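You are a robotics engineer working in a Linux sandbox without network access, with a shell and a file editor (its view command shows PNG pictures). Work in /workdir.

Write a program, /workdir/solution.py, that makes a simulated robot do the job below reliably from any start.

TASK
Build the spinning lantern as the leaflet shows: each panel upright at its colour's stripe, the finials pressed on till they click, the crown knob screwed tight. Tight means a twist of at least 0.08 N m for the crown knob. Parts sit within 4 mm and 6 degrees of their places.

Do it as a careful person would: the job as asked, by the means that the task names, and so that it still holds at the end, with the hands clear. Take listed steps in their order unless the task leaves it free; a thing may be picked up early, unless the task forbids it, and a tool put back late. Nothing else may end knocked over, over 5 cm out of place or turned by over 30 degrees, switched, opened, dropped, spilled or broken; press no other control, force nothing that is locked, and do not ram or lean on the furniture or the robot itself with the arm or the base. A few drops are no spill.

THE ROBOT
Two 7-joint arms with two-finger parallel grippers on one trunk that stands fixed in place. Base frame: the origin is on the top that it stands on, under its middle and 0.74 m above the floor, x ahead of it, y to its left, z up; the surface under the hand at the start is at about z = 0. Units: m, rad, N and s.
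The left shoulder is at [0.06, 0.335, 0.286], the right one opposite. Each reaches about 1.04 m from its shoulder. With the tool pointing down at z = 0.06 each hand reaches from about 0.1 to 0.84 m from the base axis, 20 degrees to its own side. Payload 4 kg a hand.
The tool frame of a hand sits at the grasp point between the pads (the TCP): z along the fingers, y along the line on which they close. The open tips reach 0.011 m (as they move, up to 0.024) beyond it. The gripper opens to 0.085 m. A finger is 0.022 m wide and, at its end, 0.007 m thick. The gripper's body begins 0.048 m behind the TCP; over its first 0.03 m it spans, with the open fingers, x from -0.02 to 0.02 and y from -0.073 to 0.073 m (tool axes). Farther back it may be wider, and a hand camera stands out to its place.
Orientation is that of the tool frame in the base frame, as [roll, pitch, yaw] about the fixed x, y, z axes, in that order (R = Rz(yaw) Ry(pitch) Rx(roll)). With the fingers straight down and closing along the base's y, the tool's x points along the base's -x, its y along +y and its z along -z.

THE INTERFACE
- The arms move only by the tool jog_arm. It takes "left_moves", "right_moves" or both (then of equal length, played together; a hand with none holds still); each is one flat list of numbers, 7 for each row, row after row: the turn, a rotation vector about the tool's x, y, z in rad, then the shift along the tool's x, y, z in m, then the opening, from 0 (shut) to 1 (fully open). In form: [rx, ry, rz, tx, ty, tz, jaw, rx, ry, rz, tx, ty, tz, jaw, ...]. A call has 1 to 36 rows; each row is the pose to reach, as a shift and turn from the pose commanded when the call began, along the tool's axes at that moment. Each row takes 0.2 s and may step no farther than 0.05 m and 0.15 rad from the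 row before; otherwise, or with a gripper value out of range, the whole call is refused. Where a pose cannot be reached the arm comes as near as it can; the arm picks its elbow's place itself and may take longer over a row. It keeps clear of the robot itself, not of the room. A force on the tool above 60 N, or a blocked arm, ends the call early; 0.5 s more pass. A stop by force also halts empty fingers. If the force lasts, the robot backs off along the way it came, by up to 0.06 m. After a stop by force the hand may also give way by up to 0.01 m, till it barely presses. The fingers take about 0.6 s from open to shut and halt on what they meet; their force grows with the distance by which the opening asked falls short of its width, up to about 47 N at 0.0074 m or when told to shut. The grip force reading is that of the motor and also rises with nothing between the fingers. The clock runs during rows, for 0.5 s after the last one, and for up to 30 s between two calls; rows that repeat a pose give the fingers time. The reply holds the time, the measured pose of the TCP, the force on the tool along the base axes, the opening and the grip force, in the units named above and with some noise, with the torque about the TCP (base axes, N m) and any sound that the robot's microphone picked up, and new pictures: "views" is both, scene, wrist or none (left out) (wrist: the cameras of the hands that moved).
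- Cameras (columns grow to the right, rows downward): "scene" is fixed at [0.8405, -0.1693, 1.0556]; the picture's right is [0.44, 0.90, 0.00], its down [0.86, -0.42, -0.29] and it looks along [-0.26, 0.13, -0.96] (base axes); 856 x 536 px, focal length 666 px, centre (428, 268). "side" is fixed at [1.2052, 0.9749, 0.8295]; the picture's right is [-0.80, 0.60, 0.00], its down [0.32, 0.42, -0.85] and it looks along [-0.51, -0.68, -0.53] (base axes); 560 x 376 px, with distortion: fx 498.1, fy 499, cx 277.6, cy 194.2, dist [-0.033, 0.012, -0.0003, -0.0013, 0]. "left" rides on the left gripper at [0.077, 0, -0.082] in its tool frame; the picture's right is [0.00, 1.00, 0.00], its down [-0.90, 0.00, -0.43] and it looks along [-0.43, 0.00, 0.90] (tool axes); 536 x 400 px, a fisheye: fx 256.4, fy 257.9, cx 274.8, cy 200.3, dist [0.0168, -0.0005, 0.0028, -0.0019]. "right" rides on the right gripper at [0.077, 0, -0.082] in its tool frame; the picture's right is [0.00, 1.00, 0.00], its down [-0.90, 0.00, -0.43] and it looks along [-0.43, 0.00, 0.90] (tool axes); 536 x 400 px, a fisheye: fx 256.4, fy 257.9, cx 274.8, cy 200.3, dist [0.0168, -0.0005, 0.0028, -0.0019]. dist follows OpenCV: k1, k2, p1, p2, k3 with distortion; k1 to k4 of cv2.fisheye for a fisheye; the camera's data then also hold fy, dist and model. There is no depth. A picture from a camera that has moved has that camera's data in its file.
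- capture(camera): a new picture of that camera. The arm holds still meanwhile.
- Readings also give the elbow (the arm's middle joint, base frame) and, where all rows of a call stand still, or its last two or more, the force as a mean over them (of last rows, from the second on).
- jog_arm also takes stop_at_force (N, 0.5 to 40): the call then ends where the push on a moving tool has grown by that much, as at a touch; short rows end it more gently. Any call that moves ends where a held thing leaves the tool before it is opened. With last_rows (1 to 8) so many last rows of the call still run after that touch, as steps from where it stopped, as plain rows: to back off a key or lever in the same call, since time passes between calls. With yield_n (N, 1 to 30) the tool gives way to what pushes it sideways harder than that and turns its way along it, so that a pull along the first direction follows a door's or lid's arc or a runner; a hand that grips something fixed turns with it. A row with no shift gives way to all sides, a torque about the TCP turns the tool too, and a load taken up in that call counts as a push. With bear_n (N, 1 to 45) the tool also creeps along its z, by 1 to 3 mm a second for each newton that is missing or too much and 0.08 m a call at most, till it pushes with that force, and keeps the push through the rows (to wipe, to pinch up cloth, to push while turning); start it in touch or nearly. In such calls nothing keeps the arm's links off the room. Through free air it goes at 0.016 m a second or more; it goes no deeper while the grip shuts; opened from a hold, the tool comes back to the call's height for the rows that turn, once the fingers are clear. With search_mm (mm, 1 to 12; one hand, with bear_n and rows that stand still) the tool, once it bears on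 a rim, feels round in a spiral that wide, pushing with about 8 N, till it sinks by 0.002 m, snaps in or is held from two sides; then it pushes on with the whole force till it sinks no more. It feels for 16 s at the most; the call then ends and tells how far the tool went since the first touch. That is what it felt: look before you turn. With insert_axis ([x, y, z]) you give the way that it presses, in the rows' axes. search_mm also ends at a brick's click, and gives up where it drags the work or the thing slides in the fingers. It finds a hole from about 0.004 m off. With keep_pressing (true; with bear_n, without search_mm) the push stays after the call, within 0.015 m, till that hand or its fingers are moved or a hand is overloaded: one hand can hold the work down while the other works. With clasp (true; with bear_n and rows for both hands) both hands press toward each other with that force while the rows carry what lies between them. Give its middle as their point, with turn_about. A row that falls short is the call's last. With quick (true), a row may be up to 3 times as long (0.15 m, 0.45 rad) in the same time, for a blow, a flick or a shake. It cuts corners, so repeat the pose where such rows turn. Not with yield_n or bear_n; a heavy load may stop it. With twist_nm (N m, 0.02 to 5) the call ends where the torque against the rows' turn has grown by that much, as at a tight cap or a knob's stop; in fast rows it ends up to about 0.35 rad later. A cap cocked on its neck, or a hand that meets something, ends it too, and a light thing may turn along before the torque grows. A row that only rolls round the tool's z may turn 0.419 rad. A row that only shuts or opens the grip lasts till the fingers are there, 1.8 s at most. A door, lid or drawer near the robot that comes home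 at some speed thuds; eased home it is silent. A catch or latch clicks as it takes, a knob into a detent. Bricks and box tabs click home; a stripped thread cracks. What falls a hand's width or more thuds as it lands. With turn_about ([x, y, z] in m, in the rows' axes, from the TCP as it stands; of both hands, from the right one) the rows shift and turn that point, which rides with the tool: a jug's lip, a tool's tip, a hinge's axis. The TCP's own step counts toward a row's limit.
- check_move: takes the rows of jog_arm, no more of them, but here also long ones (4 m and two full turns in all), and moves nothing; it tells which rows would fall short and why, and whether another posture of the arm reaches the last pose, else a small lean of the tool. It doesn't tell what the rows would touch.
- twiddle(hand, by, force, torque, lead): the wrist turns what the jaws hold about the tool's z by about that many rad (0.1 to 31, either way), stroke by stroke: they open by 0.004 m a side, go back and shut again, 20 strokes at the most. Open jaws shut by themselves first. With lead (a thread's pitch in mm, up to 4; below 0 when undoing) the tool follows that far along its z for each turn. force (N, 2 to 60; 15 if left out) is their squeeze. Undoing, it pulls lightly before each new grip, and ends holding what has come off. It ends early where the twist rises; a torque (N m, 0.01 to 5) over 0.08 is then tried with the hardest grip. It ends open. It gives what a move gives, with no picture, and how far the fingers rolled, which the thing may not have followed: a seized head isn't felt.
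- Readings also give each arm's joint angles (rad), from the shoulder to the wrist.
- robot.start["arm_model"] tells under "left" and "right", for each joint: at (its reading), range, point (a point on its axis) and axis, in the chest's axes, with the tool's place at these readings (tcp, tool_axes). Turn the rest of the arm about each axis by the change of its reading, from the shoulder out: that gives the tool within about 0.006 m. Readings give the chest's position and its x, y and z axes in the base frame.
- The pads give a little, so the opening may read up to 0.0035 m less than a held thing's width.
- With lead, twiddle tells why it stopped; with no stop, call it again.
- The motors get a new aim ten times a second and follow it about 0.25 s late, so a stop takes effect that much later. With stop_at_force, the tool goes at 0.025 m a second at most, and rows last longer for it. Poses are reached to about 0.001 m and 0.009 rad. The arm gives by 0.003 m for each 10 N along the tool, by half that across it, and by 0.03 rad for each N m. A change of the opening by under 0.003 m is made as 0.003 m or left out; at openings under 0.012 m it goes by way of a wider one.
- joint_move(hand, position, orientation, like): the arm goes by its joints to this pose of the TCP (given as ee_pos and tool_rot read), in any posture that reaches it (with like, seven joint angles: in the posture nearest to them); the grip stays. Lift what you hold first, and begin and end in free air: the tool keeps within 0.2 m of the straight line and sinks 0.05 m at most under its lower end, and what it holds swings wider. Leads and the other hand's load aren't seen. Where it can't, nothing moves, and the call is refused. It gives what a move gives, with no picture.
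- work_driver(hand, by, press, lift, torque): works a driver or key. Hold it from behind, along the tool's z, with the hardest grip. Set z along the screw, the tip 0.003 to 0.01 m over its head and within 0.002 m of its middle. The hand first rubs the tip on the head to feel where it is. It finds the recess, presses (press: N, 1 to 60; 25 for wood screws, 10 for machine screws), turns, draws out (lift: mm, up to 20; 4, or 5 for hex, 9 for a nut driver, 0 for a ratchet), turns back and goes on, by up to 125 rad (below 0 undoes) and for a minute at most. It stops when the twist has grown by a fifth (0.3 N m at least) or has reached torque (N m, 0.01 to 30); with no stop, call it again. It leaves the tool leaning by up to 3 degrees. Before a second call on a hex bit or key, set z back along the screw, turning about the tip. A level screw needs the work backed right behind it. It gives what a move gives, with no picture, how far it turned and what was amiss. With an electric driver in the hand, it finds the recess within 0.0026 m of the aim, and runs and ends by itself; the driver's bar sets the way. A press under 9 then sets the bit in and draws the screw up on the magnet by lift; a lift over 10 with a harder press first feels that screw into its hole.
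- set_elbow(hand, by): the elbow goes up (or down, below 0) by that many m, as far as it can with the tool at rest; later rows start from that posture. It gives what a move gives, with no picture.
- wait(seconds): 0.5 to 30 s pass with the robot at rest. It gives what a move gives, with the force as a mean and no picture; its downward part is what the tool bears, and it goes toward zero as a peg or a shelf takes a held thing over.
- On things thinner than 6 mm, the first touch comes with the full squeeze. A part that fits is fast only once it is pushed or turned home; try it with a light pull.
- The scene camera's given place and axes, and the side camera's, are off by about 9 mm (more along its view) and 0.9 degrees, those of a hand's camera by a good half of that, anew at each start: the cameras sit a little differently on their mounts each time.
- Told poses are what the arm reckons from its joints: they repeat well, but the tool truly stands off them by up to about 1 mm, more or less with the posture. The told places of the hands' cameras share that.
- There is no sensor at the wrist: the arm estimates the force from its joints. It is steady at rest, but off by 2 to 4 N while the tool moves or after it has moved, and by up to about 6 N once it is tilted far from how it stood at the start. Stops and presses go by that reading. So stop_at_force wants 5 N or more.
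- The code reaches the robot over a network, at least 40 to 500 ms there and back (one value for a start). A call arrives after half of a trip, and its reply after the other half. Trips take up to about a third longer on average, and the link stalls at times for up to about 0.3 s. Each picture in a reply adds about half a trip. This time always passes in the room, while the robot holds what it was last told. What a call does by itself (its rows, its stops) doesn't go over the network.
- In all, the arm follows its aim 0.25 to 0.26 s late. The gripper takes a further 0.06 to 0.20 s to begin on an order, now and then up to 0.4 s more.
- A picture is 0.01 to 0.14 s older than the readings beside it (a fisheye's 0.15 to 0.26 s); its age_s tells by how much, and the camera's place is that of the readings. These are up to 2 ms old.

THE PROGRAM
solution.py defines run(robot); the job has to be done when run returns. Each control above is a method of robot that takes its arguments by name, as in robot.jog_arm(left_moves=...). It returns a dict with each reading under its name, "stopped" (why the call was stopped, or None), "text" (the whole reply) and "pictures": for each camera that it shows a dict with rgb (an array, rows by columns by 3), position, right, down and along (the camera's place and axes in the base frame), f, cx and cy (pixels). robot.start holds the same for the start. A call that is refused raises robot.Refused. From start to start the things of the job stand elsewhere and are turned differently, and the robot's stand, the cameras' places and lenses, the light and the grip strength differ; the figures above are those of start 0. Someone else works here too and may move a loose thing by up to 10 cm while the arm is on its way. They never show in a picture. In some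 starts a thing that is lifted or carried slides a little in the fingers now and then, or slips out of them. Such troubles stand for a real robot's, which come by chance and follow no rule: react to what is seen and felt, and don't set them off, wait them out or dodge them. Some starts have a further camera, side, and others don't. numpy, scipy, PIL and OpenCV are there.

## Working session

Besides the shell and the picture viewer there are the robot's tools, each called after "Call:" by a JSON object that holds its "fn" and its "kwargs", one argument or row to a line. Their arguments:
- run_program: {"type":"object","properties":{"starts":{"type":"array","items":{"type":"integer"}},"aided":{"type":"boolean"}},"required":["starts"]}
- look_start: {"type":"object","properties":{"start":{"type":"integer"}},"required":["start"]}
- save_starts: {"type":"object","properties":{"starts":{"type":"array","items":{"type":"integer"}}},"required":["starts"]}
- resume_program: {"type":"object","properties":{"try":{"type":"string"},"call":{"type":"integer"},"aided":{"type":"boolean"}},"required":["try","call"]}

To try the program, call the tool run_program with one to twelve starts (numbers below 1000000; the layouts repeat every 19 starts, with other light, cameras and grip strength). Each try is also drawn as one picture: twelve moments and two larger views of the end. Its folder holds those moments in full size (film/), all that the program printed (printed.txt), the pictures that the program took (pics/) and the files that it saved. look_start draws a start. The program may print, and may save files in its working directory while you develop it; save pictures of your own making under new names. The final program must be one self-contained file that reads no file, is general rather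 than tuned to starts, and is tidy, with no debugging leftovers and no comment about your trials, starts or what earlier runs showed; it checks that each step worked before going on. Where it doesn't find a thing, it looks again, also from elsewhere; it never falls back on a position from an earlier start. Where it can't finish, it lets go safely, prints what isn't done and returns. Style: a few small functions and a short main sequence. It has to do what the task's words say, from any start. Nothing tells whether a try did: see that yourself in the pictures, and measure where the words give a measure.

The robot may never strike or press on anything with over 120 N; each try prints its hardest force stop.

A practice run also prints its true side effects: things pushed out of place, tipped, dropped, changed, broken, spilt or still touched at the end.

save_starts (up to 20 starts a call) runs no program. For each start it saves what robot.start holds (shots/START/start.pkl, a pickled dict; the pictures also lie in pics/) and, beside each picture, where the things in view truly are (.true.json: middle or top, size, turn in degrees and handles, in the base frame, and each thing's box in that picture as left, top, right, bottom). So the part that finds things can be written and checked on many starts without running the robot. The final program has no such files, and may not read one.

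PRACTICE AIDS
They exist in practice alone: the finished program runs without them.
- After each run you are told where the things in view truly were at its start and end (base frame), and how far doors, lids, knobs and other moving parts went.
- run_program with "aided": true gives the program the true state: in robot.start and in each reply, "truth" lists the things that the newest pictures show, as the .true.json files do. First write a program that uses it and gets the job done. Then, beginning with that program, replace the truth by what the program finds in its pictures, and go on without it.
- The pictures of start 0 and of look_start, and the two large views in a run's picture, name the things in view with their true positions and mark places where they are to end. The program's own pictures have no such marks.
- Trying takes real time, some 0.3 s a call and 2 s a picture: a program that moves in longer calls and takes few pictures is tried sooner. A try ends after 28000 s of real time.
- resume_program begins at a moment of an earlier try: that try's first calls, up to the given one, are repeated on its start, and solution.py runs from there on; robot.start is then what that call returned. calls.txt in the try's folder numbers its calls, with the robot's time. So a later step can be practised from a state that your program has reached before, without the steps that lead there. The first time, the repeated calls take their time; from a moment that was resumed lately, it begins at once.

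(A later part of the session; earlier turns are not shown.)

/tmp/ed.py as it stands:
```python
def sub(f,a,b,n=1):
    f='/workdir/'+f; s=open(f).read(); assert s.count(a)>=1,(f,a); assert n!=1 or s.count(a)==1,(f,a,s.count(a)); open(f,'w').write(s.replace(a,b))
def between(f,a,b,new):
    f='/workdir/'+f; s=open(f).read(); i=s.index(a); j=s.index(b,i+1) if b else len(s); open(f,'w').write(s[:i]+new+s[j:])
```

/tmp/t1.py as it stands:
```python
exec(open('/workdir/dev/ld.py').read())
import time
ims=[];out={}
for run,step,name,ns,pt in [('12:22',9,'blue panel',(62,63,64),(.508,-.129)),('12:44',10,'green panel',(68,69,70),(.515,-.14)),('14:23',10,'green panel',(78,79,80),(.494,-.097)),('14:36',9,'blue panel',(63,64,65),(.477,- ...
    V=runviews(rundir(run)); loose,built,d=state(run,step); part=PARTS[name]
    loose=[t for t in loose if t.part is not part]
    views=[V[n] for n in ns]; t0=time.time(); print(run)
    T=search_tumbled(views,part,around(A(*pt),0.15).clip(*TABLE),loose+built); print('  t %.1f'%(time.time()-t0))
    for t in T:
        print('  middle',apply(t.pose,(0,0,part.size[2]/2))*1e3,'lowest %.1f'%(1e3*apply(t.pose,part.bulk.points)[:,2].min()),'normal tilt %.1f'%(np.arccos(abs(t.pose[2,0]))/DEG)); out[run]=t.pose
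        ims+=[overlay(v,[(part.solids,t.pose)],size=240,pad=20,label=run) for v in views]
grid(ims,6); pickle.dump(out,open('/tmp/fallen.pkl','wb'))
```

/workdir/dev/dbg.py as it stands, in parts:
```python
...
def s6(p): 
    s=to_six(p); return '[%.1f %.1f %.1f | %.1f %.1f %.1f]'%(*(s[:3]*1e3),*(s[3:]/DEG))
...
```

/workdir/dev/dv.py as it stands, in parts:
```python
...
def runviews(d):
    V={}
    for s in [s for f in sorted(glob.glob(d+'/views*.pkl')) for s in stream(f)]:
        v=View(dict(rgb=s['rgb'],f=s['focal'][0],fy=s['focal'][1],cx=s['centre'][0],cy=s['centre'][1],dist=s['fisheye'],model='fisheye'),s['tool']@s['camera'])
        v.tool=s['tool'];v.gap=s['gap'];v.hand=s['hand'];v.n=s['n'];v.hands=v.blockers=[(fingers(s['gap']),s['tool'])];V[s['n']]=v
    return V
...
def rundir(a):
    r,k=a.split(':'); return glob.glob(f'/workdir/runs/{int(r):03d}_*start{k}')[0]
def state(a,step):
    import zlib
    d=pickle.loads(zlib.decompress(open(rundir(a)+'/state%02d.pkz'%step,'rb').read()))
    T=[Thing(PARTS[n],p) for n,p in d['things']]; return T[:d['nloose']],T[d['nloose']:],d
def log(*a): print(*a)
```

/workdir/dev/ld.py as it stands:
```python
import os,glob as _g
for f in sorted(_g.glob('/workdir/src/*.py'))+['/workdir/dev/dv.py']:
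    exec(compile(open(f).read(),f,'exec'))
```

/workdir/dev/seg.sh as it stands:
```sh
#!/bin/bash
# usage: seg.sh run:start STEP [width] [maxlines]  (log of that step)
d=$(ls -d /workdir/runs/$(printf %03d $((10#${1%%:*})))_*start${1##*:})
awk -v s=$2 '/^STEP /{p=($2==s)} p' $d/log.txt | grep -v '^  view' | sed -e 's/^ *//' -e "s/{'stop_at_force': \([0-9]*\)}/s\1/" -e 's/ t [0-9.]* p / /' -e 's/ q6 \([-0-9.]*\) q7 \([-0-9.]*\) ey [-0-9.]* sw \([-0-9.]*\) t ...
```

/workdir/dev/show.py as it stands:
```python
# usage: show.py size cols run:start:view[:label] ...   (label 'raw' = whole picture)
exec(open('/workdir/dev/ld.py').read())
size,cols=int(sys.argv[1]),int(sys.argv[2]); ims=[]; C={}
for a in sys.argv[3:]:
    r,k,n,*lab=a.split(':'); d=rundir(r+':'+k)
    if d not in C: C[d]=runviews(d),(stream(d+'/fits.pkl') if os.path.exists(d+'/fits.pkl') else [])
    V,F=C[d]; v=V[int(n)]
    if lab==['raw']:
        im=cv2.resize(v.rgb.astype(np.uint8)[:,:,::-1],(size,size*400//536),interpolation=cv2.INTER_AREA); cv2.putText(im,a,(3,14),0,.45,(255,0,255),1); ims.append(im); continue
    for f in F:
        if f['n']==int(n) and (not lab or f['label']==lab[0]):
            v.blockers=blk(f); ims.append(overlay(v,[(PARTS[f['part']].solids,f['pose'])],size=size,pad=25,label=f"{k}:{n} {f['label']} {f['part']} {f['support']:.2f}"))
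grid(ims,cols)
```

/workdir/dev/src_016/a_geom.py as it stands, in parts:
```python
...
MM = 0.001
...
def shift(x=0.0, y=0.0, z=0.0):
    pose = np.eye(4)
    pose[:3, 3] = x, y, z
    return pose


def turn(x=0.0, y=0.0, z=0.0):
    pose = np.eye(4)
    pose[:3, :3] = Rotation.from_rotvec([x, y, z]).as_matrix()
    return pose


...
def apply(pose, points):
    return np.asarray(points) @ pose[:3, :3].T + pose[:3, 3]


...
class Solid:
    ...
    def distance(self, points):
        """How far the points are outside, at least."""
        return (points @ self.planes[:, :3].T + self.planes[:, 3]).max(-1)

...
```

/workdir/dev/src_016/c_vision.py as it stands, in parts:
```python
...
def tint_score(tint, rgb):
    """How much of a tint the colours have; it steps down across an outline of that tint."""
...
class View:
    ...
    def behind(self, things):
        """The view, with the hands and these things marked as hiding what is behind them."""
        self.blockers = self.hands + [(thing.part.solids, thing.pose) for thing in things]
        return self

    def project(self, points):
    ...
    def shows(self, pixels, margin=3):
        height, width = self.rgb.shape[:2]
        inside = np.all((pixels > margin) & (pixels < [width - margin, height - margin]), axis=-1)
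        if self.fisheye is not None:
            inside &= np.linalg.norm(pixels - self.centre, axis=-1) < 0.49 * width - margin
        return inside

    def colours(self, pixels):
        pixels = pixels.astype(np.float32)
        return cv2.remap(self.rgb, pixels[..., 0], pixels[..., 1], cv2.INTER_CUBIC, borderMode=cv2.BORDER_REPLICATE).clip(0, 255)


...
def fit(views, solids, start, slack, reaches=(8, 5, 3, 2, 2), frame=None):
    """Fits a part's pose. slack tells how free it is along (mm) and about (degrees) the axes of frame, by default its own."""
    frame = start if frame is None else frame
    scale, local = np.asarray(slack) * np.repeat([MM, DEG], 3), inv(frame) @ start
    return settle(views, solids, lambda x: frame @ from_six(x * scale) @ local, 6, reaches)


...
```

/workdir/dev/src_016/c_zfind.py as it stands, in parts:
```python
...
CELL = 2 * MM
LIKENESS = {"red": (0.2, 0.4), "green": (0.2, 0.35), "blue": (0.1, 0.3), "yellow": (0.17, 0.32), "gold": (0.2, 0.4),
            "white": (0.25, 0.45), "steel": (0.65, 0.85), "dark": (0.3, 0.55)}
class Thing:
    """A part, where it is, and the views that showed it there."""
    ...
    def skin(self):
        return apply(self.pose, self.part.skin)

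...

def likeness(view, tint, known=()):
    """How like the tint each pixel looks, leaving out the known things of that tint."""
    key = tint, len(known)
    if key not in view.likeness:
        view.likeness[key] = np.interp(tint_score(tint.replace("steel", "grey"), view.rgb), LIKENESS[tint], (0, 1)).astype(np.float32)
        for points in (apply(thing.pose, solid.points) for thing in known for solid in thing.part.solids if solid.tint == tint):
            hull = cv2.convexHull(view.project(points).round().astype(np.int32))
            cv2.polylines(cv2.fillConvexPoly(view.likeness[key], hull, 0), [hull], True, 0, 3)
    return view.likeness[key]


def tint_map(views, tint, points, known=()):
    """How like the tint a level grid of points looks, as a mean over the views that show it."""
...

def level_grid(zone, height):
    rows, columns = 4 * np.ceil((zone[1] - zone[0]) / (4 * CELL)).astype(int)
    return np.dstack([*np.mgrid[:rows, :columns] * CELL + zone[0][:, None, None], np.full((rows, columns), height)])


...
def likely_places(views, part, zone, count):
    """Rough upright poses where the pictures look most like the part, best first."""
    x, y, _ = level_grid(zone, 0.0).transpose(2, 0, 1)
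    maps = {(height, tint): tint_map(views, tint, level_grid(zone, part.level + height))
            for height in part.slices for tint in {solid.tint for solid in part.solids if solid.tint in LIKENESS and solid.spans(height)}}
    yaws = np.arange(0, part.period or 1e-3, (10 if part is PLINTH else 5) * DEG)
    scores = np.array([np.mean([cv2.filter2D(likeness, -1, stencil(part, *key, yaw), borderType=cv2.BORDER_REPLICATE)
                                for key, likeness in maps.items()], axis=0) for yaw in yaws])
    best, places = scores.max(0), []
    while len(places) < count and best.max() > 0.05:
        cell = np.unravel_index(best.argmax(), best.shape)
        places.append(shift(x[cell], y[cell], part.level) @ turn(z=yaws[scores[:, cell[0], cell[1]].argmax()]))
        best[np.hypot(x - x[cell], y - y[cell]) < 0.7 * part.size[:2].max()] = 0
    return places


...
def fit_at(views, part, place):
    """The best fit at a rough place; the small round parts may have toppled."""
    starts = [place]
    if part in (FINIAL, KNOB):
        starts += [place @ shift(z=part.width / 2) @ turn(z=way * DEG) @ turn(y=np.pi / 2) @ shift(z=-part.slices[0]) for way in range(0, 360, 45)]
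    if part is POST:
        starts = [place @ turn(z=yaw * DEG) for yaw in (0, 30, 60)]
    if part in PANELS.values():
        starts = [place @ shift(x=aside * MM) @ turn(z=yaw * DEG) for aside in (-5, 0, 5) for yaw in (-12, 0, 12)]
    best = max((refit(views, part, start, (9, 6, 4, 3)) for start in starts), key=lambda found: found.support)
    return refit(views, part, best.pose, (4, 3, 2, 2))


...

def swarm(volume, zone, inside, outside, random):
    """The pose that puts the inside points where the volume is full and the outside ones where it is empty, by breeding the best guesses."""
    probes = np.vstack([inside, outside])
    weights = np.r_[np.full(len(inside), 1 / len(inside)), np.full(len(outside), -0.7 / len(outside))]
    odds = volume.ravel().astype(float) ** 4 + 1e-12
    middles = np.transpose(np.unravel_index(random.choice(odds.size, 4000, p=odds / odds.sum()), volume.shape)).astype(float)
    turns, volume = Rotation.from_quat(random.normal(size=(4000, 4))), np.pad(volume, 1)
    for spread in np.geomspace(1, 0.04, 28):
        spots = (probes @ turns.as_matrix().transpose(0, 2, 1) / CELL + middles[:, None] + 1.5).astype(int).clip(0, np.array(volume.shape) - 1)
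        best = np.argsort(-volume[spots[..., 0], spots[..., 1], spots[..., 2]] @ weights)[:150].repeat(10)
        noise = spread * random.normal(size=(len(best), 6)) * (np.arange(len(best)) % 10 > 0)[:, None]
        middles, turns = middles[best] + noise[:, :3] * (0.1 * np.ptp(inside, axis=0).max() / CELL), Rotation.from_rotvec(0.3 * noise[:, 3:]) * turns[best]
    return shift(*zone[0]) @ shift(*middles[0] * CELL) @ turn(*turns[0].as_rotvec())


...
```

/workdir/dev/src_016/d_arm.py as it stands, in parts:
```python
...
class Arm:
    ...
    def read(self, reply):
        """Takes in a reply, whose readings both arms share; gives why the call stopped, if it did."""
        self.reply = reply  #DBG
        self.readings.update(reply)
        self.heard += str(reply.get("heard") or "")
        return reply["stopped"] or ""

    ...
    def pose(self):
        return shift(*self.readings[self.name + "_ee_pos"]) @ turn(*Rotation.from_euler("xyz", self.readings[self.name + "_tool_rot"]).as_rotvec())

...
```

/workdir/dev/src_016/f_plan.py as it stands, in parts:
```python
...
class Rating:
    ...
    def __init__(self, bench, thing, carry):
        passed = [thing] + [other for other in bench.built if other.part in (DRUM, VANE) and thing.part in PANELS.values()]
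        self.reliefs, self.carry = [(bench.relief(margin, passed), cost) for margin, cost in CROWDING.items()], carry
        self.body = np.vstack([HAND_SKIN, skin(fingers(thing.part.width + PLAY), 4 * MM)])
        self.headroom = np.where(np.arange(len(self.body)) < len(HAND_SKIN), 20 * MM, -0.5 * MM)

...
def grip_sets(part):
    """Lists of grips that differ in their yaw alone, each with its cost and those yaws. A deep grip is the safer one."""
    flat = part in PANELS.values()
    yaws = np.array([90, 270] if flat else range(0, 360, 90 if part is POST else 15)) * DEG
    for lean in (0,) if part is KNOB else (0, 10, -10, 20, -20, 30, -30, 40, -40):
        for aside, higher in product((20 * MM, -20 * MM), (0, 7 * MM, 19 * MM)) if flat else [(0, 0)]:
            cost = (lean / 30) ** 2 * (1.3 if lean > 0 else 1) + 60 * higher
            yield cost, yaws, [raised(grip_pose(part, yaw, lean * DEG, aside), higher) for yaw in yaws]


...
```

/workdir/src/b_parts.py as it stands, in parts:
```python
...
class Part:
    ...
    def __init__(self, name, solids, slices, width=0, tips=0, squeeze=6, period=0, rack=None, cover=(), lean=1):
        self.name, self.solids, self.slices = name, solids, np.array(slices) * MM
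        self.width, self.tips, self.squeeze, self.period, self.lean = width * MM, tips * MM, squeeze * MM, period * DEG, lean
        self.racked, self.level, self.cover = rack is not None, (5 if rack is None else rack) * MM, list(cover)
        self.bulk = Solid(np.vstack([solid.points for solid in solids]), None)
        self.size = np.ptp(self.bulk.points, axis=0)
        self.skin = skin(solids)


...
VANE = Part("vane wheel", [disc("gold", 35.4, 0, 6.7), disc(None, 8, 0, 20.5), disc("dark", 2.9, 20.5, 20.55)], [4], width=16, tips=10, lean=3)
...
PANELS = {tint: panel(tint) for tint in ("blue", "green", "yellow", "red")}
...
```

```bash
cd /workdir; dev/seg.sh 16:58 3 170 40 | grep -v "^[lr] #.*play[0-9]*  " ; dev/seg.sh 16:58 4 170 40 | grep -E "fit|offs|height"; dev/seg.sh 16:58 2 170 60 | grep placed; python3 dev/show.py 400 4 16:55:100:sight 16:46:77:raw 16:46:78:raw 16:46:76:raw
```

```text
STEP 3 drum call 118 cpu 44 wall 486
PICK drum right cost 0.23 grip [-2.0 0.0 29.3 | 179.3 -0.0 15.7] at [599.8 -86.3 8.4 | 0.7 0.4 2.7] goal [540.9 107.8 71.1 | -0.0 -0.0 47.4]
fit sight drum v34 sup 0.07/252 d [-2.6 1.4 -0.0 | 2.3 1.2 -17.0] at [597.1 -85.0 8.4 | 3.0 1.8 -14.4]
! not sighted
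found drum [633.9 -126.5 8.1 | 0.2 0.1 2.6] 0.92
PICK drum right cost 0.51 grip [0.0 2.0 29.3 | 122.0 -122.0 10.7] at [633.9 -126.5 8.1 | 0.2 0.1 2.6] goal [540.9 107.8 71.1 | -0.0 0.0 137.4]
r #130 ELBOW 0.31 -> 0.17 [ 0.6343 -0.1244  0.0992] gap 0.0684 0.0 F [-0.1  1.4  0.9] q 1.2 -1.9 0.17  
fit sight drum v38 sup 0.88/252 d [-0.1 -0.3 -0.3 | 0.4 -0.1 1.6] at [633.7 -126.8 7.8 | 0.6 -0.0 4.2]
fit both drum v38 sup 0.91/780 d [-0.1 -0.1 -0.8 | 0.2 0.0 2.2] at [633.8 -126.6 7.3 | 0.4 0.1 4.7]
r #133 play11 s8 [ 0.6346 -0.1249  0.0375] gap 0.0684 0.0 F [-0.5  0.5  1.6] q 1.1 -1.9 0.17  
r #138 ELBOW -0.29 -> -0.17 [0.5301 0.057  0.1934] gap 0.0541 7.1 F [-0.5  1.7 -0.7] q 1.0 -0.3 -0.17  
fit lantern plinth v39 sup 0.94/345 d [-0.0 0.7 -0.2 | -0.0 -0.0 0.1] at [541.4 108.1 -0.1 | -0.0 -0.0 -57.5]
fit lantern plinth v40 sup 0.91/297 d [-0.5 -0.7 -0.1 | 0.0 0.0 -0.0] at [540.6 108.2 -0.2 | 0.0 0.0 -57.5]
fit load drum v39 sup 0.71/410 d [-0.4 0.4 -0.8 | 0.2 -0.4 -0.0] at [517.6 81.8 163.2 | 0.7 0.0 137.2]
fit load drum v40 sup 0.71/410 d [-0.4 0.4 -0.8 | 0.2 -0.4 -0.0] at [517.6 81.8 163.2 | 0.7 0.0 137.2]
in hand change [-0.3 0.5 0.8 | 0.4 -0.2 0.0] first 0.71
fit host spindle v39 sup 0.69/103 d [0.1 -0.3 -0.0 | 0.1 0.0 -0.0] at [541.2 108.2 8.3 | 0.1 -0.0 -57.5]
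fit host spindle v40 sup 0.69/103 d [0.1 -0.3 -0.0 | 0.1 0.0 -0.0] at [541.2 108.2 8.3 | 0.1 -0.0 -57.5]
offsets [[-0.3, -0.4, -0.0]]
r #144 play26 s8 [0.5403 0.1081 0.0973] gap 0.0536 5.9 F [-0.2  1.8  5.5] q 0.9 -0.1 -0.23  
height -3.7 lateral [0.2618 0.6511]
fit lantern plinth v41 sup 0.74/467 d [0.3 -0.2 0.0 | 0.0 -0.0 -0.1] at [541.5 107.8 -0.1 | -0.0 -0.0 -57.6]
fit lantern plinth v42 sup 0.72/296 d [-0.6 -0.4 -0.1 | 0.0 0.0 0.1] at [540.8 108.1 -0.1 | 0.0 0.0 -57.5]
fit sight vane wheel v43 sup 0.76/115 d [0.2 -3.1 0.3 | -1.9 -2.2 3.1] at [466.9 -75.1 9.2 | -0.8 -1.2 0.8]
fit both vane wheel v43 sup 0.60/336 d [0.5 -2.3 -0.4 | -3.0 -1.0 3.4] at [467.1 -74.3 8.5 | -1.8 0.1 1.1]
fit lantern plinth v44 sup 0.96/396 d [-0.3 0.2 -0.1 | -0.0 0.0 0.2] at [541.4 108.2 -0.1 | -0.0 0.0 -57.4]
fit lantern plinth v45 sup 0.87/341 d [-0.7 -0.7 -0.1 | 0.0 -0.0 -0.1] at [540.5 108.4 -0.2 | -0.0 0.0 -57.5]
fit load vane wheel v44 sup 0.75/174 d [-1.2 -0.1 -1.5 | 0.1 0.7 0.0] at [517.4 80.8 148.3 | -0.6 0.5 77.2]
fit load vane wheel v45 sup 0.75/174 d [-1.2 -0.1 -1.5 | 0.1 0.7 0.0] at [517.4 80.8 148.3 | -0.6 0.5 77.2]
fit host drum v44 sup 0.81/281 d [0.0 0.0 -0.1 | -0.0 0.0 -0.1] at [541.5 108.5 70.7 | -0.0 0.1 -57.4]
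fit host drum v45 sup 0.81/281 d [0.0 0.0 -0.1 | -0.0 0.0 -0.1] at [541.5 108.5 70.7 | -0.0 0.1 -57.4]
offsets [[0.1, 0.0, -0.1]]
height -0.6 lateral [0.146  0.8919]
fit lantern plinth v46 sup 0.66/445 d [-0.1 -0.4 0.1 | 0.0 -0.0 -0.1] at [541.1 108.1 0.0 | -0.0 0.0 -57.5]
fit lantern plinth v47 sup 0.72/341 d [-0.5 -0.2 -0.1 | 0.0 0.0 0.1] at [540.6 108.4 -0.1 | 0.0 0.0 -57.4]
fit placed vane wheel v46 sup 0.66/190 d [-0.9 -0.2 -0.2 | -0.1 -0.8 0.0] at [540.9 108.8 110.7 | -0.5 -0.7 -57.4]
fit placed vane wheel v47 sup 0.66/190 d [-0.9 -0.2 -0.2 | -0.1 -0.8 0.0] at [540.9 108.8 110.7 | -0.5 -0.7 -57.4]
fit placed spindle v32 sup 0.58/144 d [-0.4 -0.5 -0.0 | 0.0 0.2 0.0] at [540.2 108.2 8.5 | 0.1 0.2 -57.5]
fit placed spindle v33 sup 0.58/144 d [-0.4 -0.5 -0.0 | 0.0 0.2 0.0] at [540.2 108.2 8.5 | 0.1 0.2 -57.5]
```

View /tmp/a.png

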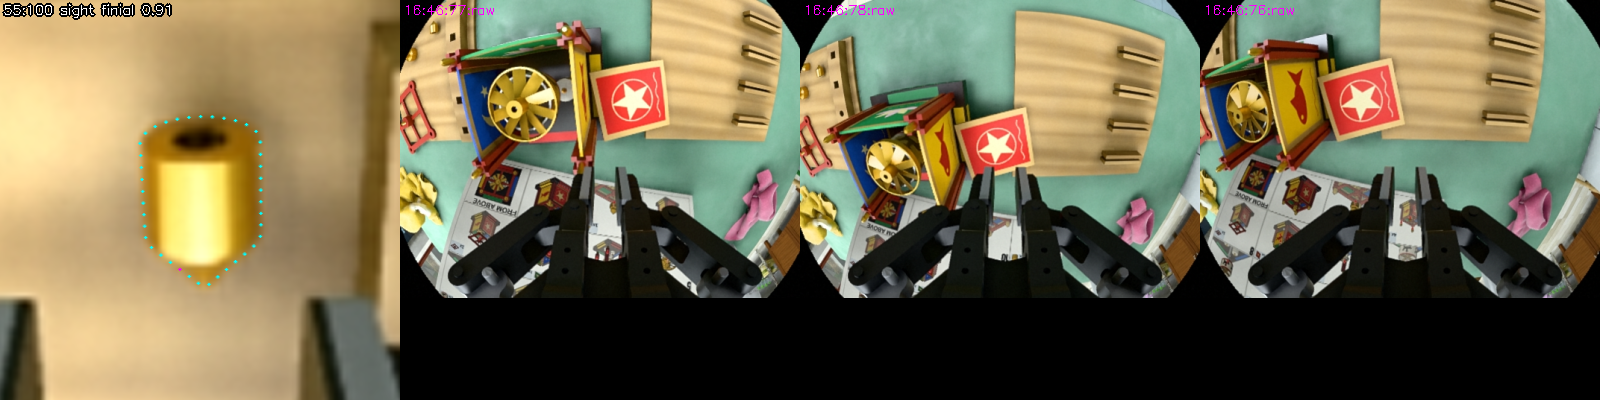

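```bash
cd /workdir; cat > dev/vane.py <<'E'
exec(open('/workdir/dev/ld.py').read())
for run in sys.argv[1:]:
    d=rundir(run); V=runviews(d); step=0; o={}
    for l in open(d+'/log.txt'):
        if l.startswith('STEP'): step=int(l.split()[1]); loose,built,_=state(run,step)
        if l.startswith('  fit placed') and step>=4 or l.startswith('  fit load') and step>4:
            w=l.split(); n=int([x for x in w if x[0]=='v' and x[1:].isdigit()][0][1:]); P=built[0].pose
            v=V[n]; v.blockers=v.hands+[(t.part.solids,t.pose) for t in built[6:]]
            f=fit([v],VANE.solids,P@shift(z=.111),(4,4,.2,1,1,1),(10,8,5,3,2,2))
            if f.support>.55 and f.count>50: o.setdefault('%d%s'%(step,w[1][0]),[]).append((f.pose-P)[:2,3]*1e3)
    print(run,' '.join('%s(%.0f,%.0f)'%(k,*np.mean(v,0)) for k,v in o.items()))
E
python3 dev/vane.py 16:58 16:59 16:53 16:55
```

```text
16:58 4p(-1,2) 5l(-0,-1) 5p(-0,-1) 6l(-1,-1) 6p(-1,-2) 7l(-0,1) 7p(0,1) 8l(-1,-0) 8p(-1,-0) 9l(-0,1) 9p(0,1) 10l(-1,-0) 10p(-1,-0) 11l(-0,-0) 11p(1,1) 12l(-1,1) 12p(4,4) 13l(7,3) 14l(3,4) 15l(4,2) 15p(5,2) 16p(3,1) 17l(8,2)
16:59 4p(0,1) 5l(0,-1) 5p(0,-1) 6l(-0,-1) 7l(0,-0) 7p(2,-1) 8l(-0,-0) 8p(-0,-0) 9l(0,-0) 9p(1,1) 10l(0,1) 10p(1,1) 11l(-1,-1) 11p(-1,-1) 12l(-1,0) 12p(-1,0) 15l(-1,3) 17l(-1,-2) 17p(-1,-1) 18l(-1,-1)
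16:53 4p(0,1) 5l(1,-1) 5p(1,-1) 6l(1,1) 6p(1,1) 8l(-0,1) 8p(1,1) 9l(1,1) 9p(-5,2) 10l(-5,0) 10p(-3,7) 11l(-3,7) 11p(5,5) 12l(7,7) 12p(0,1) 13l(-1,-2) 15l(1,-1) 18l(-2,-1)
16:55 4p(1,-0) 5l(1,-2) 5p(1,-2) 6l(-0,-0) 6p(-0,-0) 7l(-0,-1) 7p(-1,-1) 8l(-1,-1) 8p(-1,-1) 9l(-0,0) 9p(-0,-0) 10l(-0,-1) 10p(1,0) 11l(1,-0) 11p(1,-0) 12l(0,-1) 12p(-1,0) 13l(-1,-0) 15l(1,-0) 16l(0,3)
```

```bash
cd /workdir; dev/seg.sh 16:58 12 200 60 | grep -E "PICK|s8|height|change|offsets|play1 |play[345] " | tail -9;  for s in 9 10 11 12; do dev/seg.sh 16:53 $s 170 60 | grep -E "PICK|height|change|offsets"; done; python3 dev/vane.py 16:46 16:47 16:48 16:49 16:50 16:52 16:54 14:19 14:21 14:26 14:29 14:31 14:33 | sed 's/ 4p.* 8p([-0-9,]*)//'
```

```text
r #302 play13 s8 [ 0.6652 -0.2035  0.0944] gap 0.014 0.1 F [-1.4  1.9  1.2] q 1.1 -1.4 0.15  
r #303 play1  [ 0.6654 -0.2033  0.0946] gap 0.0029 41.2 F [-2.5  1.2  0.6] q 1.1 -1.4 0.15  
in hand change [0.1 0.6 1.1 | 0.2 -0.2 0.0] first 0.81
offsets [[-0.6, -0.4, -0.0], [0.8, -0.2, -0.0]]
r #311 play36 s8 [0.4856 0.0934 0.1128] gap 0.0029 41.6 F [-2.6  0.2  1.3] q 1.1 -1.5 0.05 TOUCH row 36 {'stopped in row 36 (right hand)': "the force on the tool changed by as much as was asked; the c
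height -0.3 lateral [ 0.2003 -0.252 ]
r #312 play1  [0.4857 0.0934 0.1127] gap 0.014 0.0 F [-2.6  0.2  1.1] q 1.1 -1.5 0.05  
r #313 play5  [0.4852 0.0935 0.1807] gap 0.014 0.1 F [-1.3  1.5 -1.3] q 1.2 -1.6 0.06  
r #316 play5  [0.4435 0.0665 0.1909] gap 0.014 0.0 F [-1.5  1.4  0.7] q 1.2 -1.7 0.10  
PICK blue panel right cost 1.16 grip [-0.0 -17.1 87.0 | 122.0 122.0 -10.7] at [469.9 -315.6 8.0 | 0.1 -1.9 -2.7] goal [622.7 3.7 26.0 | -0.0 -0.0 165.2]
in hand change [-0.7 -0.1 0.1 | 0.0 -0.3 0.0] first 0.87
offsets [[-0.9, 0.4, -0.0], [-0.3, -0.4, -0.0]]
r #260 play36 s8 [0.6273 0.0217 0.1131] gap 0.0029 29.8 F [-1.2 -2.9  0.7] q 1.1 -2.2 0.11 TOUCH row 36 {'stopped in row 36 (right hand)': "the force on the tool changed 
height -0.2 lateral [0.2585 0.211 ]
PICK green panel right cost 0.47 grip [-0.0 -17.1 87.0 | 122.0 122.0 -10.7] at [527.8 -318.6 8.0 | -0.0 -1.9 -2.6] goal [555.6 -34.2 25.9 | 0.0 0.0 -104.6]
in hand change [0.1 0.6 1.4 | -0.7 0.6 -0.6] first 0.70
offsets [[-0.4, -0.5, -0.0], [0.3, -0.2, -0.0]]
height -1.2 lateral [-0.2769 -0.3182]
PICK yellow panel right cost 0.54 grip [-0.0 -17.1 87.0 | 122.0 122.0 -10.7] at [585.7 -321.3 8.0 | 0.0 -2.0 -2.8] goal [516.0 33.3 25.9 | 0.0 -0.0 -14.7]
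in hand change [0.6 -0.3 -0.5 | -0.1 0.3 -0.2] first 0.59
offsets [[-0.1, 0.1, -0.0], [-0.3, -0.5, -0.0]]
r #298 play36 s8 [0.5124 0.0161 0.1131] gap 0.0029 29.4 F [-0.9  0.1  3.8] q 1.3 0.4 -0.24 TOUCH row 35 {'stopped in row 35 (right hand)': "the force on the tool changed 
height 0.9 lateral [0.5443 0.1247]
PICK red panel right cost 0.83 grip [-0.0 -17.1 87.0 | 122.0 -122.0 10.7] at [643.6 -323.9 8.0 | 0.1 -2.0 -2.8] goal [583.5 71.9 26.0 | 0.0 -0.0 75.3]
in hand change [0.6 -0.4 0.7 | 0.1 -0.1 0.1] first 0.70
offsets [[-0.3, -0.7, -0.0], [0.2, -0.1, -0.0]]
r #318 play36 s8 [0.5999 0.0677 0.1128] gap 0.0029 29.9 F [ 0.6 -0.9  2.3] q 1.1 -1.0 -0.06 TOUCH row 36 {'stopped in row 36 (right hand)': "the force on the tool changed
height -0.6 lateral [ 0.5055 -0.224 ]
16:46 9l(-1,-0) 9p(0,-1) 10l(0,0) 10p(-0,-0) 11l(-0,-1) 11p(1,-0)
16:47 9l(-0,-0) 9p(-1,-1) 10l(1,-0) 10p(0,-1) 11l(0,-0) 11p(1,0) 12p(-1,1) 16p(0,6) 18l(-1,3)
16:48 9l(-1,2) 9p(-1,1) 10l(0,-1) 10p(-0,-1) 11l(-0,-1) 12l(0,1) 12p(1,0) 13l(-1,-0) 14l(-3,1) 15p(-4,-2) 16l(0,2)
16:49 9l(-1,0) 9p(0,6) 10l(1,6) 10p(1,2) 11l(0,-1) 11p(0,-0) 12l(1,0) 12p(0,0) 16l(1,0) 16p(-4,-1) 17l(1,-1) 18l(0,-0)
16:50 9l(-0,-1) 9p(0,-1) 10l(0,1) 10p(0,0) 11l(1,0) 11p(0,0) 12l(1,-1) 12p(-0,-1) 13l(0,-2) 14l(-0,-1) 15l(0,-1) 16l(-0,2) 17l(-0,-1) 17p(-0,-1) 18l(1,-1)
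16:52 9l(-0,-0) 9p(0,1) 10l(1,-0) 10p(1,0) 11l(-0,-0) 11p(-0,-1) 12l(-1,0) 12p(0,1) 13l(1,-0) 16p(-0,4) 17p(-0,1)
16:54 9l(-1,-0) 9p(-0,1) 10l(1,2) 10p(0,1) 11l(1,1) 11p(0,1) 12l(0,1) 12p(0,-0) 13l(-0,-1) 15l(0,4) 15p(-1,5) 16l(1,-1) 16p(-4,-1) 17l(-0,-1)
14:19 9l(-1,-0) 9p(-0,0) 10l(0,0) 10p(1,-0) 11l(-0,0) 11p(0,1) 12l(-1,-0) 12p(-0,1) 16l(2,3)
14:21 9l(0,-1) 9p(1,0) 10l(-0,1) 10p(0,1) 11l(-1,0) 11p(-1,0) 12l(-0,0) 12p(0,0) 15l(-0,4) 15p(-1,5) 16l(-3,-1) 16p(-4,-1) 18l(-1,-1)
14:26 9l(0,-1) 9p(0,-0) 10l(-0,1) 10p(0,1) 11l(-1,-0) 11p(-1,0) 12l(-1,1) 12p(-1,1) 13l(-1,-1) 14l(-0,1) 15l(0,2)
14:29 9l(-0,1) 9p(-0,1) 10l(-1,-0) 10p(-1,-1) 11l(-1,-1) 11p(0,-0) 12l(-1,1) 12p(-1,1) 13l(1,-0) 14l(-1,0) 15p(-5,-1) 16l(-0,4) 16p(-1,4)
14:31 9l(-1,-0) 9p(-0,-0) 10l(-0,-0) 10p(-1,0) 11l(-1,-1) 11p(-1,-1) 12l(1,-1) 12p(1,-1) 13l(1,-1) 14l(-1,-2)
14:33 9l(-0,1) 9p(-0,1) 10l(1,1) 10p(1,0) 11l(0,-0) 11p(0,0) 12l(-1,-0) 12p(0,1) 13l(0,-2) 15l(1,1) 16l(1,3) 17p(0,0)
```

```bash
cd /workdir; dev/seg.sh 16:53 18 200 400 | grep -E "PICK|^height|offsets|change|both|sight" | sed 's/first.*//' | awk '/^in hand/{h=$0;next} /^offsets/{o=$0;next} /^height/{print h,o,$0;next} {print}' | cut -c1-170; for r in 16:47 14:19; do echo $r; dev/seg.sh $r 18 200 400 | grep -E "PICK|^height|offsets|change|both" | sed 's/first.*//' | awk '/^in hand/{h=$0;next} /^offsets/{o=$0;next} /^height/{print h,o,$0;next} {print}' | cut -c1-170; done
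```

```text
PICK crown knob left cost 0.58 grip [19.4 0.0 16.7 | -0.0 -112.0 -0.0] at [603.2 257.7 21.0 | -123.3 -8.4 -123.2] goal [640.0 319.4 12.0 | 14.1 -14.1 89.2]
fit sight crown knob v109 sup 0.81/67 d [-0.1 -0.1 0.7 | -0.3 0.1 -0.0] at [603.9 258.0 20.9 | -123.3 -8.1 -123.4]
fit both crown knob v109 sup 0.82/179 d [-0.4 -0.1 0.3 | 0.0 0.2 0.0] at [603.5 257.8 20.6 | -123.1 -8.4 -123.4]
l #436 play17 s6 [0.6401 0.3326 0.0335] gap 0.0257 19.9 F [-0.6  0.6  2.8] q 1.3 2.3 0.19 TOUCH row 17 {'stopped in row 17 (left hand)': "the force on the tool changed by
PICK crown knob left cost 0.00 grip [0.0 -0.0 27.0 | -180.0 0.0 0.0] at [640.0 320.0 8.0 | 0.0 0.0 0.0] goal [569.3 19.5 162.2 | 0.0 -0.0 -29.7]
fit sight crown knob v110 sup 0.90/55 d [-0.0 0.1 0.0 | -0.0 -0.1 6.2] at [640.0 320.1 8.0 | -0.0 -0.1 6.2]
fit both crown knob v110 sup 0.87/55 d [-0.0 0.0 0.0 | -0.1 -0.1 8.5] at [640.0 320.0 8.0 | -0.1 -0.1 8.5]
l #451 play12 s8 [0.5698 0.0201 0.193 ] gap 0.0257 20.7 F [1.3 0.9 0.5] q 1.3 0.0 -0.07 TOUCH row 11 {'stopped in row 11 (left hand)': "the force on the tool changed by a
in hand change [-0.0 0.3 0.3 | -0.1 -0.5 -0.0]  offsets [[0.1, 0.3, -0.1]] height 3.6 lateral [0.1143 0.3219]
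l #457 play13 s8 [0.5697 0.0203 0.193 ] gap 0.0257 20.0 F [0.  0.6 0. ] q 1.3 0.0 -0.05 TOUCH row 12 {'stopped in row 12 (left hand)': "the force on the tool changed by a
in hand change [-0.0 -0.0 0.3 | -0.1 -0.3 -0.0]  offsets [[0.2, 0.2, -0.0]] height 3.5 lateral [0.1038 0.573 ]
l #463 play12 s8 [0.5709 0.0203 0.1931] gap 0.0257 20.2 F [1.2 0.4 1.6] q 1.3 0.0 -0.05 TOUCH row 11 {'stopped in row 11 (left hand)': "the force on the tool changed by a
in hand change [0.0 -0.0 0.3 | -0.1 -0.2 -0.0]  offsets [[0.1, 0.2, -0.0]] height 3.8 lateral [1.5062 0.1829]
l #469 play13 s8 [0.5684 0.0192 0.1924] gap 0.0257 19.7 F [1.4 0.  0.3] q 1.3 0.0 -0.04 TOUCH row 11 {'stopped in row 11 (left hand)': "the force on the tool changed by a
in hand change [0.0 0.0 0.2 | -0.1 -0.1 0.0]  offsets [[0.1, 0.3, -0.1]] height 3.3 lateral [-1.3436 -0.4651]
l #475 play13 s8 [0.5689 0.0224 0.193 ] gap 0.0257 20.0 F [-0.4  0.5  0.7] q 1.3 0.0 -0.04 TOUCH row 11 {'stopped in row 11 (left hand)': "the force on the tool changed b
in hand change [0.0 -0.0 0.3 | -0.1 -0.2 0.0]  offsets [[0.1, 0.2, -0.2]] height 3.8 lateral [-0.4516  2.5136]
l #481 play12 s8 [0.5693 0.0186 0.1925] gap 0.0257 19.7 F [0.2 1.  0.9] q 1.3 0.0 -0.03 TOUCH row 10 {'stopped in row 10 (left hand)': "the force on the tool changed by a
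in hand change [-0.0 -0.1 0.4 | -0.1 -0.3 0.0]  offsets [[0.0, 0.2, -0.1]] height 3.3 lateral [ 0.1235 -1.213 ]
l #485 play19 s6 [0.6404 0.3194 0.0348] gap 0.0257 20.7 F [-1.3  1.5  0.4] q 0.9 0.1 -0.12 TOUCH row 19 {'stopped in row 19 (left hand)': "the force on the tool changed b
PICK crown knob left cost 0.01 grip [0.0 -0.0 27.0 | -180.0 0.0 0.0] at [640.0 320.0 8.0 | -0.1 -0.1 -0.0] goal [569.5 19.4 162.5 | -0.0 -0.0 -30.0]
fit sight crown knob v123 sup 0.87/53 d [0.7 -0.9 0.0 | 0.0 -0.1 4.3] at [640.7 319.1 8.0 | -0.1 -0.2 4.3]
fit both crown knob v123 sup 0.86/54 d [0.7 -0.8 0.0 | 0.2 -0.1 5.9] at [640.7 319.2 8.1 | 0.1 -0.2 5.9]
l #497 play13 s8 [0.5699 0.02   0.1931] gap 0.0257 19.5 F [ 0.9 -0.1  2.6] q 1.3 0.0 -0.02 TOUCH row 11 {'stopped in row 11 (left hand)': "the force on the tool changed b
in hand change [-0.0 0.3 -0.3 | -0.1 -0.4 -0.0]  offsets [[0.1, 0.2, 0.0]] height 4.1 lateral [0.7011 0.1892]
l #503 play13 s8 [0.5698 0.0202 0.193 ] gap 0.0257 20.1 F [ 0.8 -2.1  1.2] q 1.3 -0.0 -0.02 TOUCH row 11 {'stopped in row 11 (left hand)': "the force on the tool changed 
in hand change [-0.0 0.0 0.3 | -0.1 -0.4 -0.0]  offsets [[0.2, 0.3, -0.1]] height 3.9 lateral [0.6725 0.5817]
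l #509 play12 s8 [0.5721 0.0196 0.1934] gap 0.0257 20.4 F [ 0.   0.4 -0.8] q 1.3 -0.0 -0.02 TOUCH row 11 {'stopped in row 11 (left hand)': "the force on the tool changed 
in hand change [-0.0 0.0 0.3 | -0.1 -0.2 0.0]  offsets [[0.1, 0.2, -0.1]] height 4.4 lateral [ 2.7692 -0.2387]
l #515 play13 s8 [0.568  0.0197 0.193 ] gap 0.0257 20.9 F [ 2.5 -0.1 -0.8] q 1.3 -0.0 -0.01 TOUCH row 12 {'stopped in row 12 (left hand)': "the force on the tool changed 
in hand change [-0.0 0.0 0.2 | -0.1 -0.1 0.0]  offsets [[0.1, 0.3, -0.1]] height 4.0 lateral [-1.3741 -0.1872]
l #521 play13 s8 [0.5699 0.022  0.1931] gap 0.0257 20.4 F [ 1.6 -2.9 -0.8] q 1.2 -0.0 -0.00 TOUCH row 12 {'stopped in row 12 (left hand)': "the force on the tool changed 
in hand change [-0.0 0.0 0.3 | -0.1 -0.2 -0.0]  offsets [[0.1, 0.2, -0.1]] height 4.2 lateral [0.3551 2.2649]
l #527 play12 s8 [0.5694 0.0183 0.1894] gap 0.0247 20.0 F [ 0.  -0.7 -1.1] q 1.2 -0.0 -0.00 TOUCH row 12 {'stopped in row 12 (left hand)': "the force on the tool changed 
in hand change [-0.0 -0.0 0.3 | -0.1 -0.0 -0.0]  offsets [[0.1, 0.1, -0.1]] height 0.4 lateral [ 0.3706 -1.2722]
16:47
PICK crown knob left cost 0.22 grip [18.7 0.0 19.2 | -0.0 -128.0 -0.0] at [618.0 348.8 21.0 | -75.4 -65.1 -75.5] goal [640.3 410.6 12.0 | -18.8 -10.9 -118.8]
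PICK crown knob left cost 0.22 grip [18.7 0.0 19.2 | -0.0 -128.0 -0.0] at [612.3 349.3 21.0 | -74.9 -65.5 -74.8] goal [640.3 410.6 12.0 | -18.8 -10.9 -118.8]
fit both crown knob v110 sup 0.67/201 d [-0.3 -0.8 0.1 | -0.8 0.1 0.0] at [611.5 349.5 20.7 | -75.5 -65.0 -75.5]
PICK crown knob left cost 0.01 grip [0.0 -0.0 27.0 | -180.0 0.0 0.0] at [640.0 410.0 8.0 | 0.0 0.0 0.0] goal [503.0 75.1 161.9 | 0.0 -0.0 -23.4]
fit both crown knob v111 sup 0.76/55 d [1.6 0.6 -0.0 | 0.1 0.1 -7.8] at [641.6 410.6 8.0 | 0.1 0.1 -7.8]
l #477 play13 s8 [0.5019 0.0751 0.1932] gap 0.0256 28.7 F [ 0.9 -1.   0.7] q 1.1 -0.3 0.25 TOUCH row 11 {'stopped in row 11 (left hand)': "the force on the tool changed b
in hand change [-0.0 -0.1 0.2 | 0.0 -0.7 -0.0]  offsets [[-0.5, -0.1, -0.2]] height 4.6 lateral [-0.2403 -0.3316]
l #483 play12 s8 [0.5015 0.0751 0.1932] gap 0.0256 28.4 F [ 0.8 -1.4 -0.8] q 1.1 -0.3 0.24 TOUCH row 10 {'stopped in row 10 (left hand)': "the force on the tool changed b
in hand change [-0.1 -0.0 0.5 | -0.0 -0.9 0.0]  offsets [[-0.5, -0.1, -0.3]] height 4.7 lateral [-0.5411 -0.5757]
l #489 play12 s8 [0.503  0.0753 0.1894] gap 0.0256 28.5 F [-0.4 -1.1  0.3] q 1.1 -0.3 0.23 TOUCH row 11 {'stopped in row 11 (left hand)': "the force on the tool changed b
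in hand change [-0.0 0.1 0.4 | 0.1 -0.3 0.0]  offsets [[-0.5, -0.0, -0.3]] height 1.0 lateral [ 0.8828 -0.5518]
14:19
PICK crown knob left cost 0.26 grip [19.3 0.0 18.1 | -0.0 -120.0 -0.0] at [599.9 246.7 21.0 | -94.8 -48.4 -94.8] goal [640.0 229.4 12.0 | 14.1 -14.1 89.2]
fit both crown knob v98 sup 0.68/178 d [-0.8 -0.2 0.7 | -0.1 0.2 -0.0] at [600.1 247.4 20.2 | -94.7 -48.2 -95.0]
PICK crown knob left cost 0.01 grip [0.0 -0.0 27.0 | -178.5 23.5 0.0] at [640.0 230.0 8.0 | 0.0 0.0 0.0] goal [577.5 -2.5 161.6 | 0.0 0.0 -25.0]
fit both crown knob v99 sup 0.89/53 d [0.5 0.3 -0.0 | 0.2 -0.0 -18.7] at [640.5 230.3 8.0 | 0.2 -0.0 -18.7]
l #440 play13 s8 [ 0.5781 -0.0022  0.1928] gap 0.0259 39.7 F [ 0.9 -0.5 -1. ] q 1.3 0.2 -0.07 TOUCH row 12 {'stopped in row 12 (left hand)': "the force on the tool change
in hand change [-0.1 0.0 0.0 | -0.0 -0.1 0.0]  offsets [[-0.0, 0.3, -0.2]] height 4.6 lateral [0.3208 0.2909]
l #446 play13 s8 [ 0.5779 -0.0026  0.1929] gap 0.0259 39.4 F [2.4 0.  0.2] q 1.3 0.2 -0.06 TOUCH row 10 {'stopped in row 10 (left hand)': "the force on the tool changed b
in hand change [0.0 -0.1 0.0 | 0.0 0.0 0.0]  offsets [[-0.2, 0.2, -0.2]] height 4.7 lateral [-0.1001  0.2526]
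l #452 play13 s8 [ 0.5788 -0.0019  0.1888] gap 0.0259 39.3 F [-0.9 -0.5 -0.3] q 1.3 0.2 -0.05 TOUCH row 13 {'stopped in row 13 (left hand)': "the force on the tool change
in hand change [0.0 -0.0 0.0 | -0.1 0.2 0.0]  offsets [[-0.1, 0.4, -0.3]] height 0.6 lateral [1.3003 0.6922]
```

```bash
cd /workdir
cat > /tmp/e.py <<'E'
exec(open('/tmp/ed.py').read())
f='src/c_zfind.py'
between(f,'def likeness(','def level_grid','''def likeness(view, tint):
    """How like the tint each pixel looks."""
    if tint not in view.likeness:
        view.likeness[tint] = np.interp(tint_score(tint.replace("steel", "grey"), view.rgb), LIKENESS[tint], (0, 1)).astype(np.float32)
    return view.likeness[tint]


def stray_likeness(view, part, known):
    """How like the part's main tint each pixel looks, less the known things of that tint, and with a panel's picture filled in."""
    image = likeness(view, part.tint).copy()
    for points in (apply(thing.pose, solid.points) for thing in known for solid in thing.part.solids if solid.tint == part.tint):
        hull = cv2.convexHull(view.project(points).round().astype(np.int32))
        cv2.polylines(cv2.fillConvexPoly(image, hull, 0), [hull], True, 0, 3)
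    if part.flat:
        vivid = (image > 0) & (tint_score(part.tint, view.rgb) > 1.15 * LIKENESS[part.tint][1])
        blobs, image = cv2.findContours(cv2.erode(vivid.astype(np.uint8), None), cv2.RETR_EXTERNAL, cv2.CHAIN_APPROX_SIMPLE)[0], 0.5 * image
        for blob in blobs:
            cv2.fillConvexPoly(image, cv2.convexHull(blob), 1)
    return image


def level_map(views, images, points):
    """The views' images at a level grid of points, as a mean over the views that show it."""
    total, weight = 0.0, 1e-6
    for view, image in zip(views, images):
        coarse = cv2.resize(points, None, fx=0.25, fy=0.25, interpolation=cv2.INTER_AREA)
        pixels = view.project(coarse)
        trust = view.shows(pixels) / np.sum((coarse - view.pose[:3, 3]) ** 2, axis=-1)
        fine = cv2.resize(np.dstack([pixels, trust]).astype(np.float32), points.shape[1::-1])
        total = total + fine[..., 2] * cv2.remap(image, fine[..., 0], fine[..., 1], cv2.INTER_LINEAR)
        weight = weight + fine[..., 2]
    return total / weight


''')
sub(f,'tint_map(views, tint, level_grid(zone, part.level + height))','level_map(views, [likeness(view, tint) for view in views], level_grid(zone, part.level + height))')
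sub(f,'''    if part in PANELS.values():
        starts''','''    if part.flat:
        starts''')
between(f,'def swarm(',None,'''def swarm(volume, inside, outside, random):
    """The pose that puts the inside points where the volume is full and the outside ones where it is empty, by breeding the best guesses.

    Gives that pose, from the volume's corner, and how well it does so."""
    probes = np.vstack([inside, outside])
    weights = np.r_[np.full(len(inside), 1 / len(inside)), np.full(len(outside), -0.7 / len(outside))]
    odds = volume.ravel().astype(float) ** 4 + 1e-12
    middles = np.transpose(np.unravel_index(random.choice(odds.size, 4000, p=odds / odds.sum()), volume.shape)).astype(float)
    turns, volume = Rotation.from_quat(random.normal(size=(4000, 4))), np.pad(volume, 1)
    for spread in np.geomspace(1, 0.04, 28):
        spots = (probes @ turns.as_matrix().transpose(0, 2, 1) / CELL + middles[:, None] + 1.5).astype(int).clip(0, np.array(volume.shape) - 1)
        scores = volume[spots[..., 0], spots[..., 1], spots[..., 2]] @ weights
        best = np.argsort(-scores)[:150].repeat(10)
        noise = spread * random.normal(size=(len(best), 6)) * (np.arange(len(best)) % 10 > 0)[:, None]
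        middles, turns = middles[best] + noise[:, :3] * (0.1 * np.ptp(inside, axis=0).max() / CELL), Rotation.from_rotvec(0.3 * noise[:, 3:]) * turns[best]
    return shift(*middles[0] * CELL) @ turn(*turns[0].as_rotvec()), scores.max()


def right_way_up(views, part, pose):
    """Of the two poses that fit a panel's field, the one with the wavy line at the foot."""
    band = np.array([(0, side * y, z) for side in (1, -1) for y in range(14, 32) for z in range(11, 20)]) * MM
    poses = pose, pose @ shift(z=106 * MM) @ turn(x=np.pi)
    return min(poses, key=lambda pose: sum(tint_score(part.tint, view.colours(view.project(apply(pose, band))[None])).clip(0).std() * -1 for view in views))


def search_tumbled(views, part, zone, known):
    """A thing of a kind that lies or leans anyhow, as a list; it is empty if the views show none."""
    body, random = [solid for solid in part.solids if solid.tint == part.tint], np.random.default_rng(0)
    points = skin(body, part.size.max() / 30)
    middle, size = (points.min(0) + points.max(0)) / 2, np.ptp(points, axis=0)
    grown = middle + (points - middle) * (1 + 12 * MM / size * (size > 5 * MM))
    grown = grown[np.min([solid.distance(grown) for solid in body], axis=0) > 3 * MM]
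    inside, outside = (random.permutation(points)[:130] - middle for points in (points, grown))
    images = [stray_likeness(view, part, known) for view in views]
    volume = np.dstack([level_map(views, images, level_grid(zone, height)) for height in np.arange(0, 0.21, CELL)]) ** 2
    views = [view.behind(known) for view in views]
    for _ in range(3):
        local, score = swarm(volume, inside, outside, random)
        rough = shift(*zone[0]) @ local
        starts = [rough @ turn(x=way * np.pi / 2) @ side @ shift(*-middle) for way in range(4) for side in (np.eye(4), turn(z=np.pi / 4))]
        best = max((fit(views, part.solids, start, (4,) * 6, (8, 6, 4, 3), rough) for start in starts), key=lambda found: found.support)
        found = fit(views, part.solids, right_way_up(views, part, best.pose) if part.flat else best.pose, (3,) * 6, (4, 3, 2, 2), rough)
        log('   tumbled?', part.name, s6(found.pose), '%.2f %.2f/%d' % (score, found.support, found.count))  #DBG
        if score > 0.3 and found.support > 0.55 and found.count > 40:
            return [Thing(part, found.pose, views)]
        spots = (apply(local, points - middle) / CELL).round().astype(int)
        volume[tuple(slice(max(0, low - 2), high + 3) for low, high in zip(spots.min(0), spots.max(0)))] = 0
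    return []
''')
sub(f,'''    return min(poses, key=lambda pose: sum(tint_score(part.tint, view.colours(view.project(apply(pose, band))[None])).clip(0).std() * -1 for view in views))''',
'''    return max(poses, key=lambda pose: np.median([tint_score(part.tint, view.colours(view.project(apply(pose, band))[None])).std() for view in views]))''')
sub('src/b_parts.py','''        self.size = np.ptp(self.bulk.points, axis=0)
''','''        self.size, self.tint = np.ptp(self.bulk.points, axis=0), next(solid.tint for solid in solids if solid.tint)
        self.flat = self.size[0] < 5 * MM
''')
sub('src/f_plan.py','thing.part in PANELS.values()]','thing.part.flat]')
sub('src/f_plan.py','''    flat = part in PANELS.values()
    yaws = np.array([90, 270] if flat''','''    yaws = np.array([90, 270] if part.flat''')
sub('src/f_plan.py','if flat else [(0, 0)]','if part.flat else [(0, 0)]')
E
python3 /tmp/e.py; sed -i "s/('14:37',18,'crown knob',(104,105,106),(.528,.195)),('12:21',16,'finial',(106,107,108),(.6035,.12))/('16:46',12,'red panel',(76,77,78),(.52,-.016))/" /tmp/t1.py; sed -i 's/size=240/size=200/; s/grid(ims,6)/grid(ims,8)/' /tmp/t1.py; python3 /tmp/t1.py
```

```text
12:22
   tumbled? blue panel [470.6 -114.2 -0.7 | -27.07 -19.07 -106.85] 0.91 0.94/488
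  t 2.6
  middle [478.996 -90.652  45.529] lowest -1.4 normal tilt 61.6
12:44
   tumbled? green panel [520.5 -84.8 9.7 | -70.85 53.35 81.91] 0.90 0.86/471
  t 2.6
  middle [508.828 -34.558  19.4  ] lowest 5.7 normal tilt 11.0
14:23
   tumbled? green panel [489.5 -113.5 0.7 | -22.04 -31.85 -67.64] 0.71 0.86/536
  t 2.6
  middle [478.693 -84.304  42.948] lowest -0.4 normal tilt 53.6
14:36
   tumbled? blue panel [423.6 -322.8 30.2 | -0.02 90.42 -0.20] 0.91 0.99/314
  t 2.4
  middle [ 476.096 -322.887   29.82 ] lowest 27.8 normal tilt 0.4
16:46
   tumbled? red panel [508.4 -57.4 8.8 | -70.65 55.94 82.06] 0.80 0.97/259
  t 2.2
  middle [497.577  -6.781  17.416] lowest 6.3 normal tilt 9.5
```

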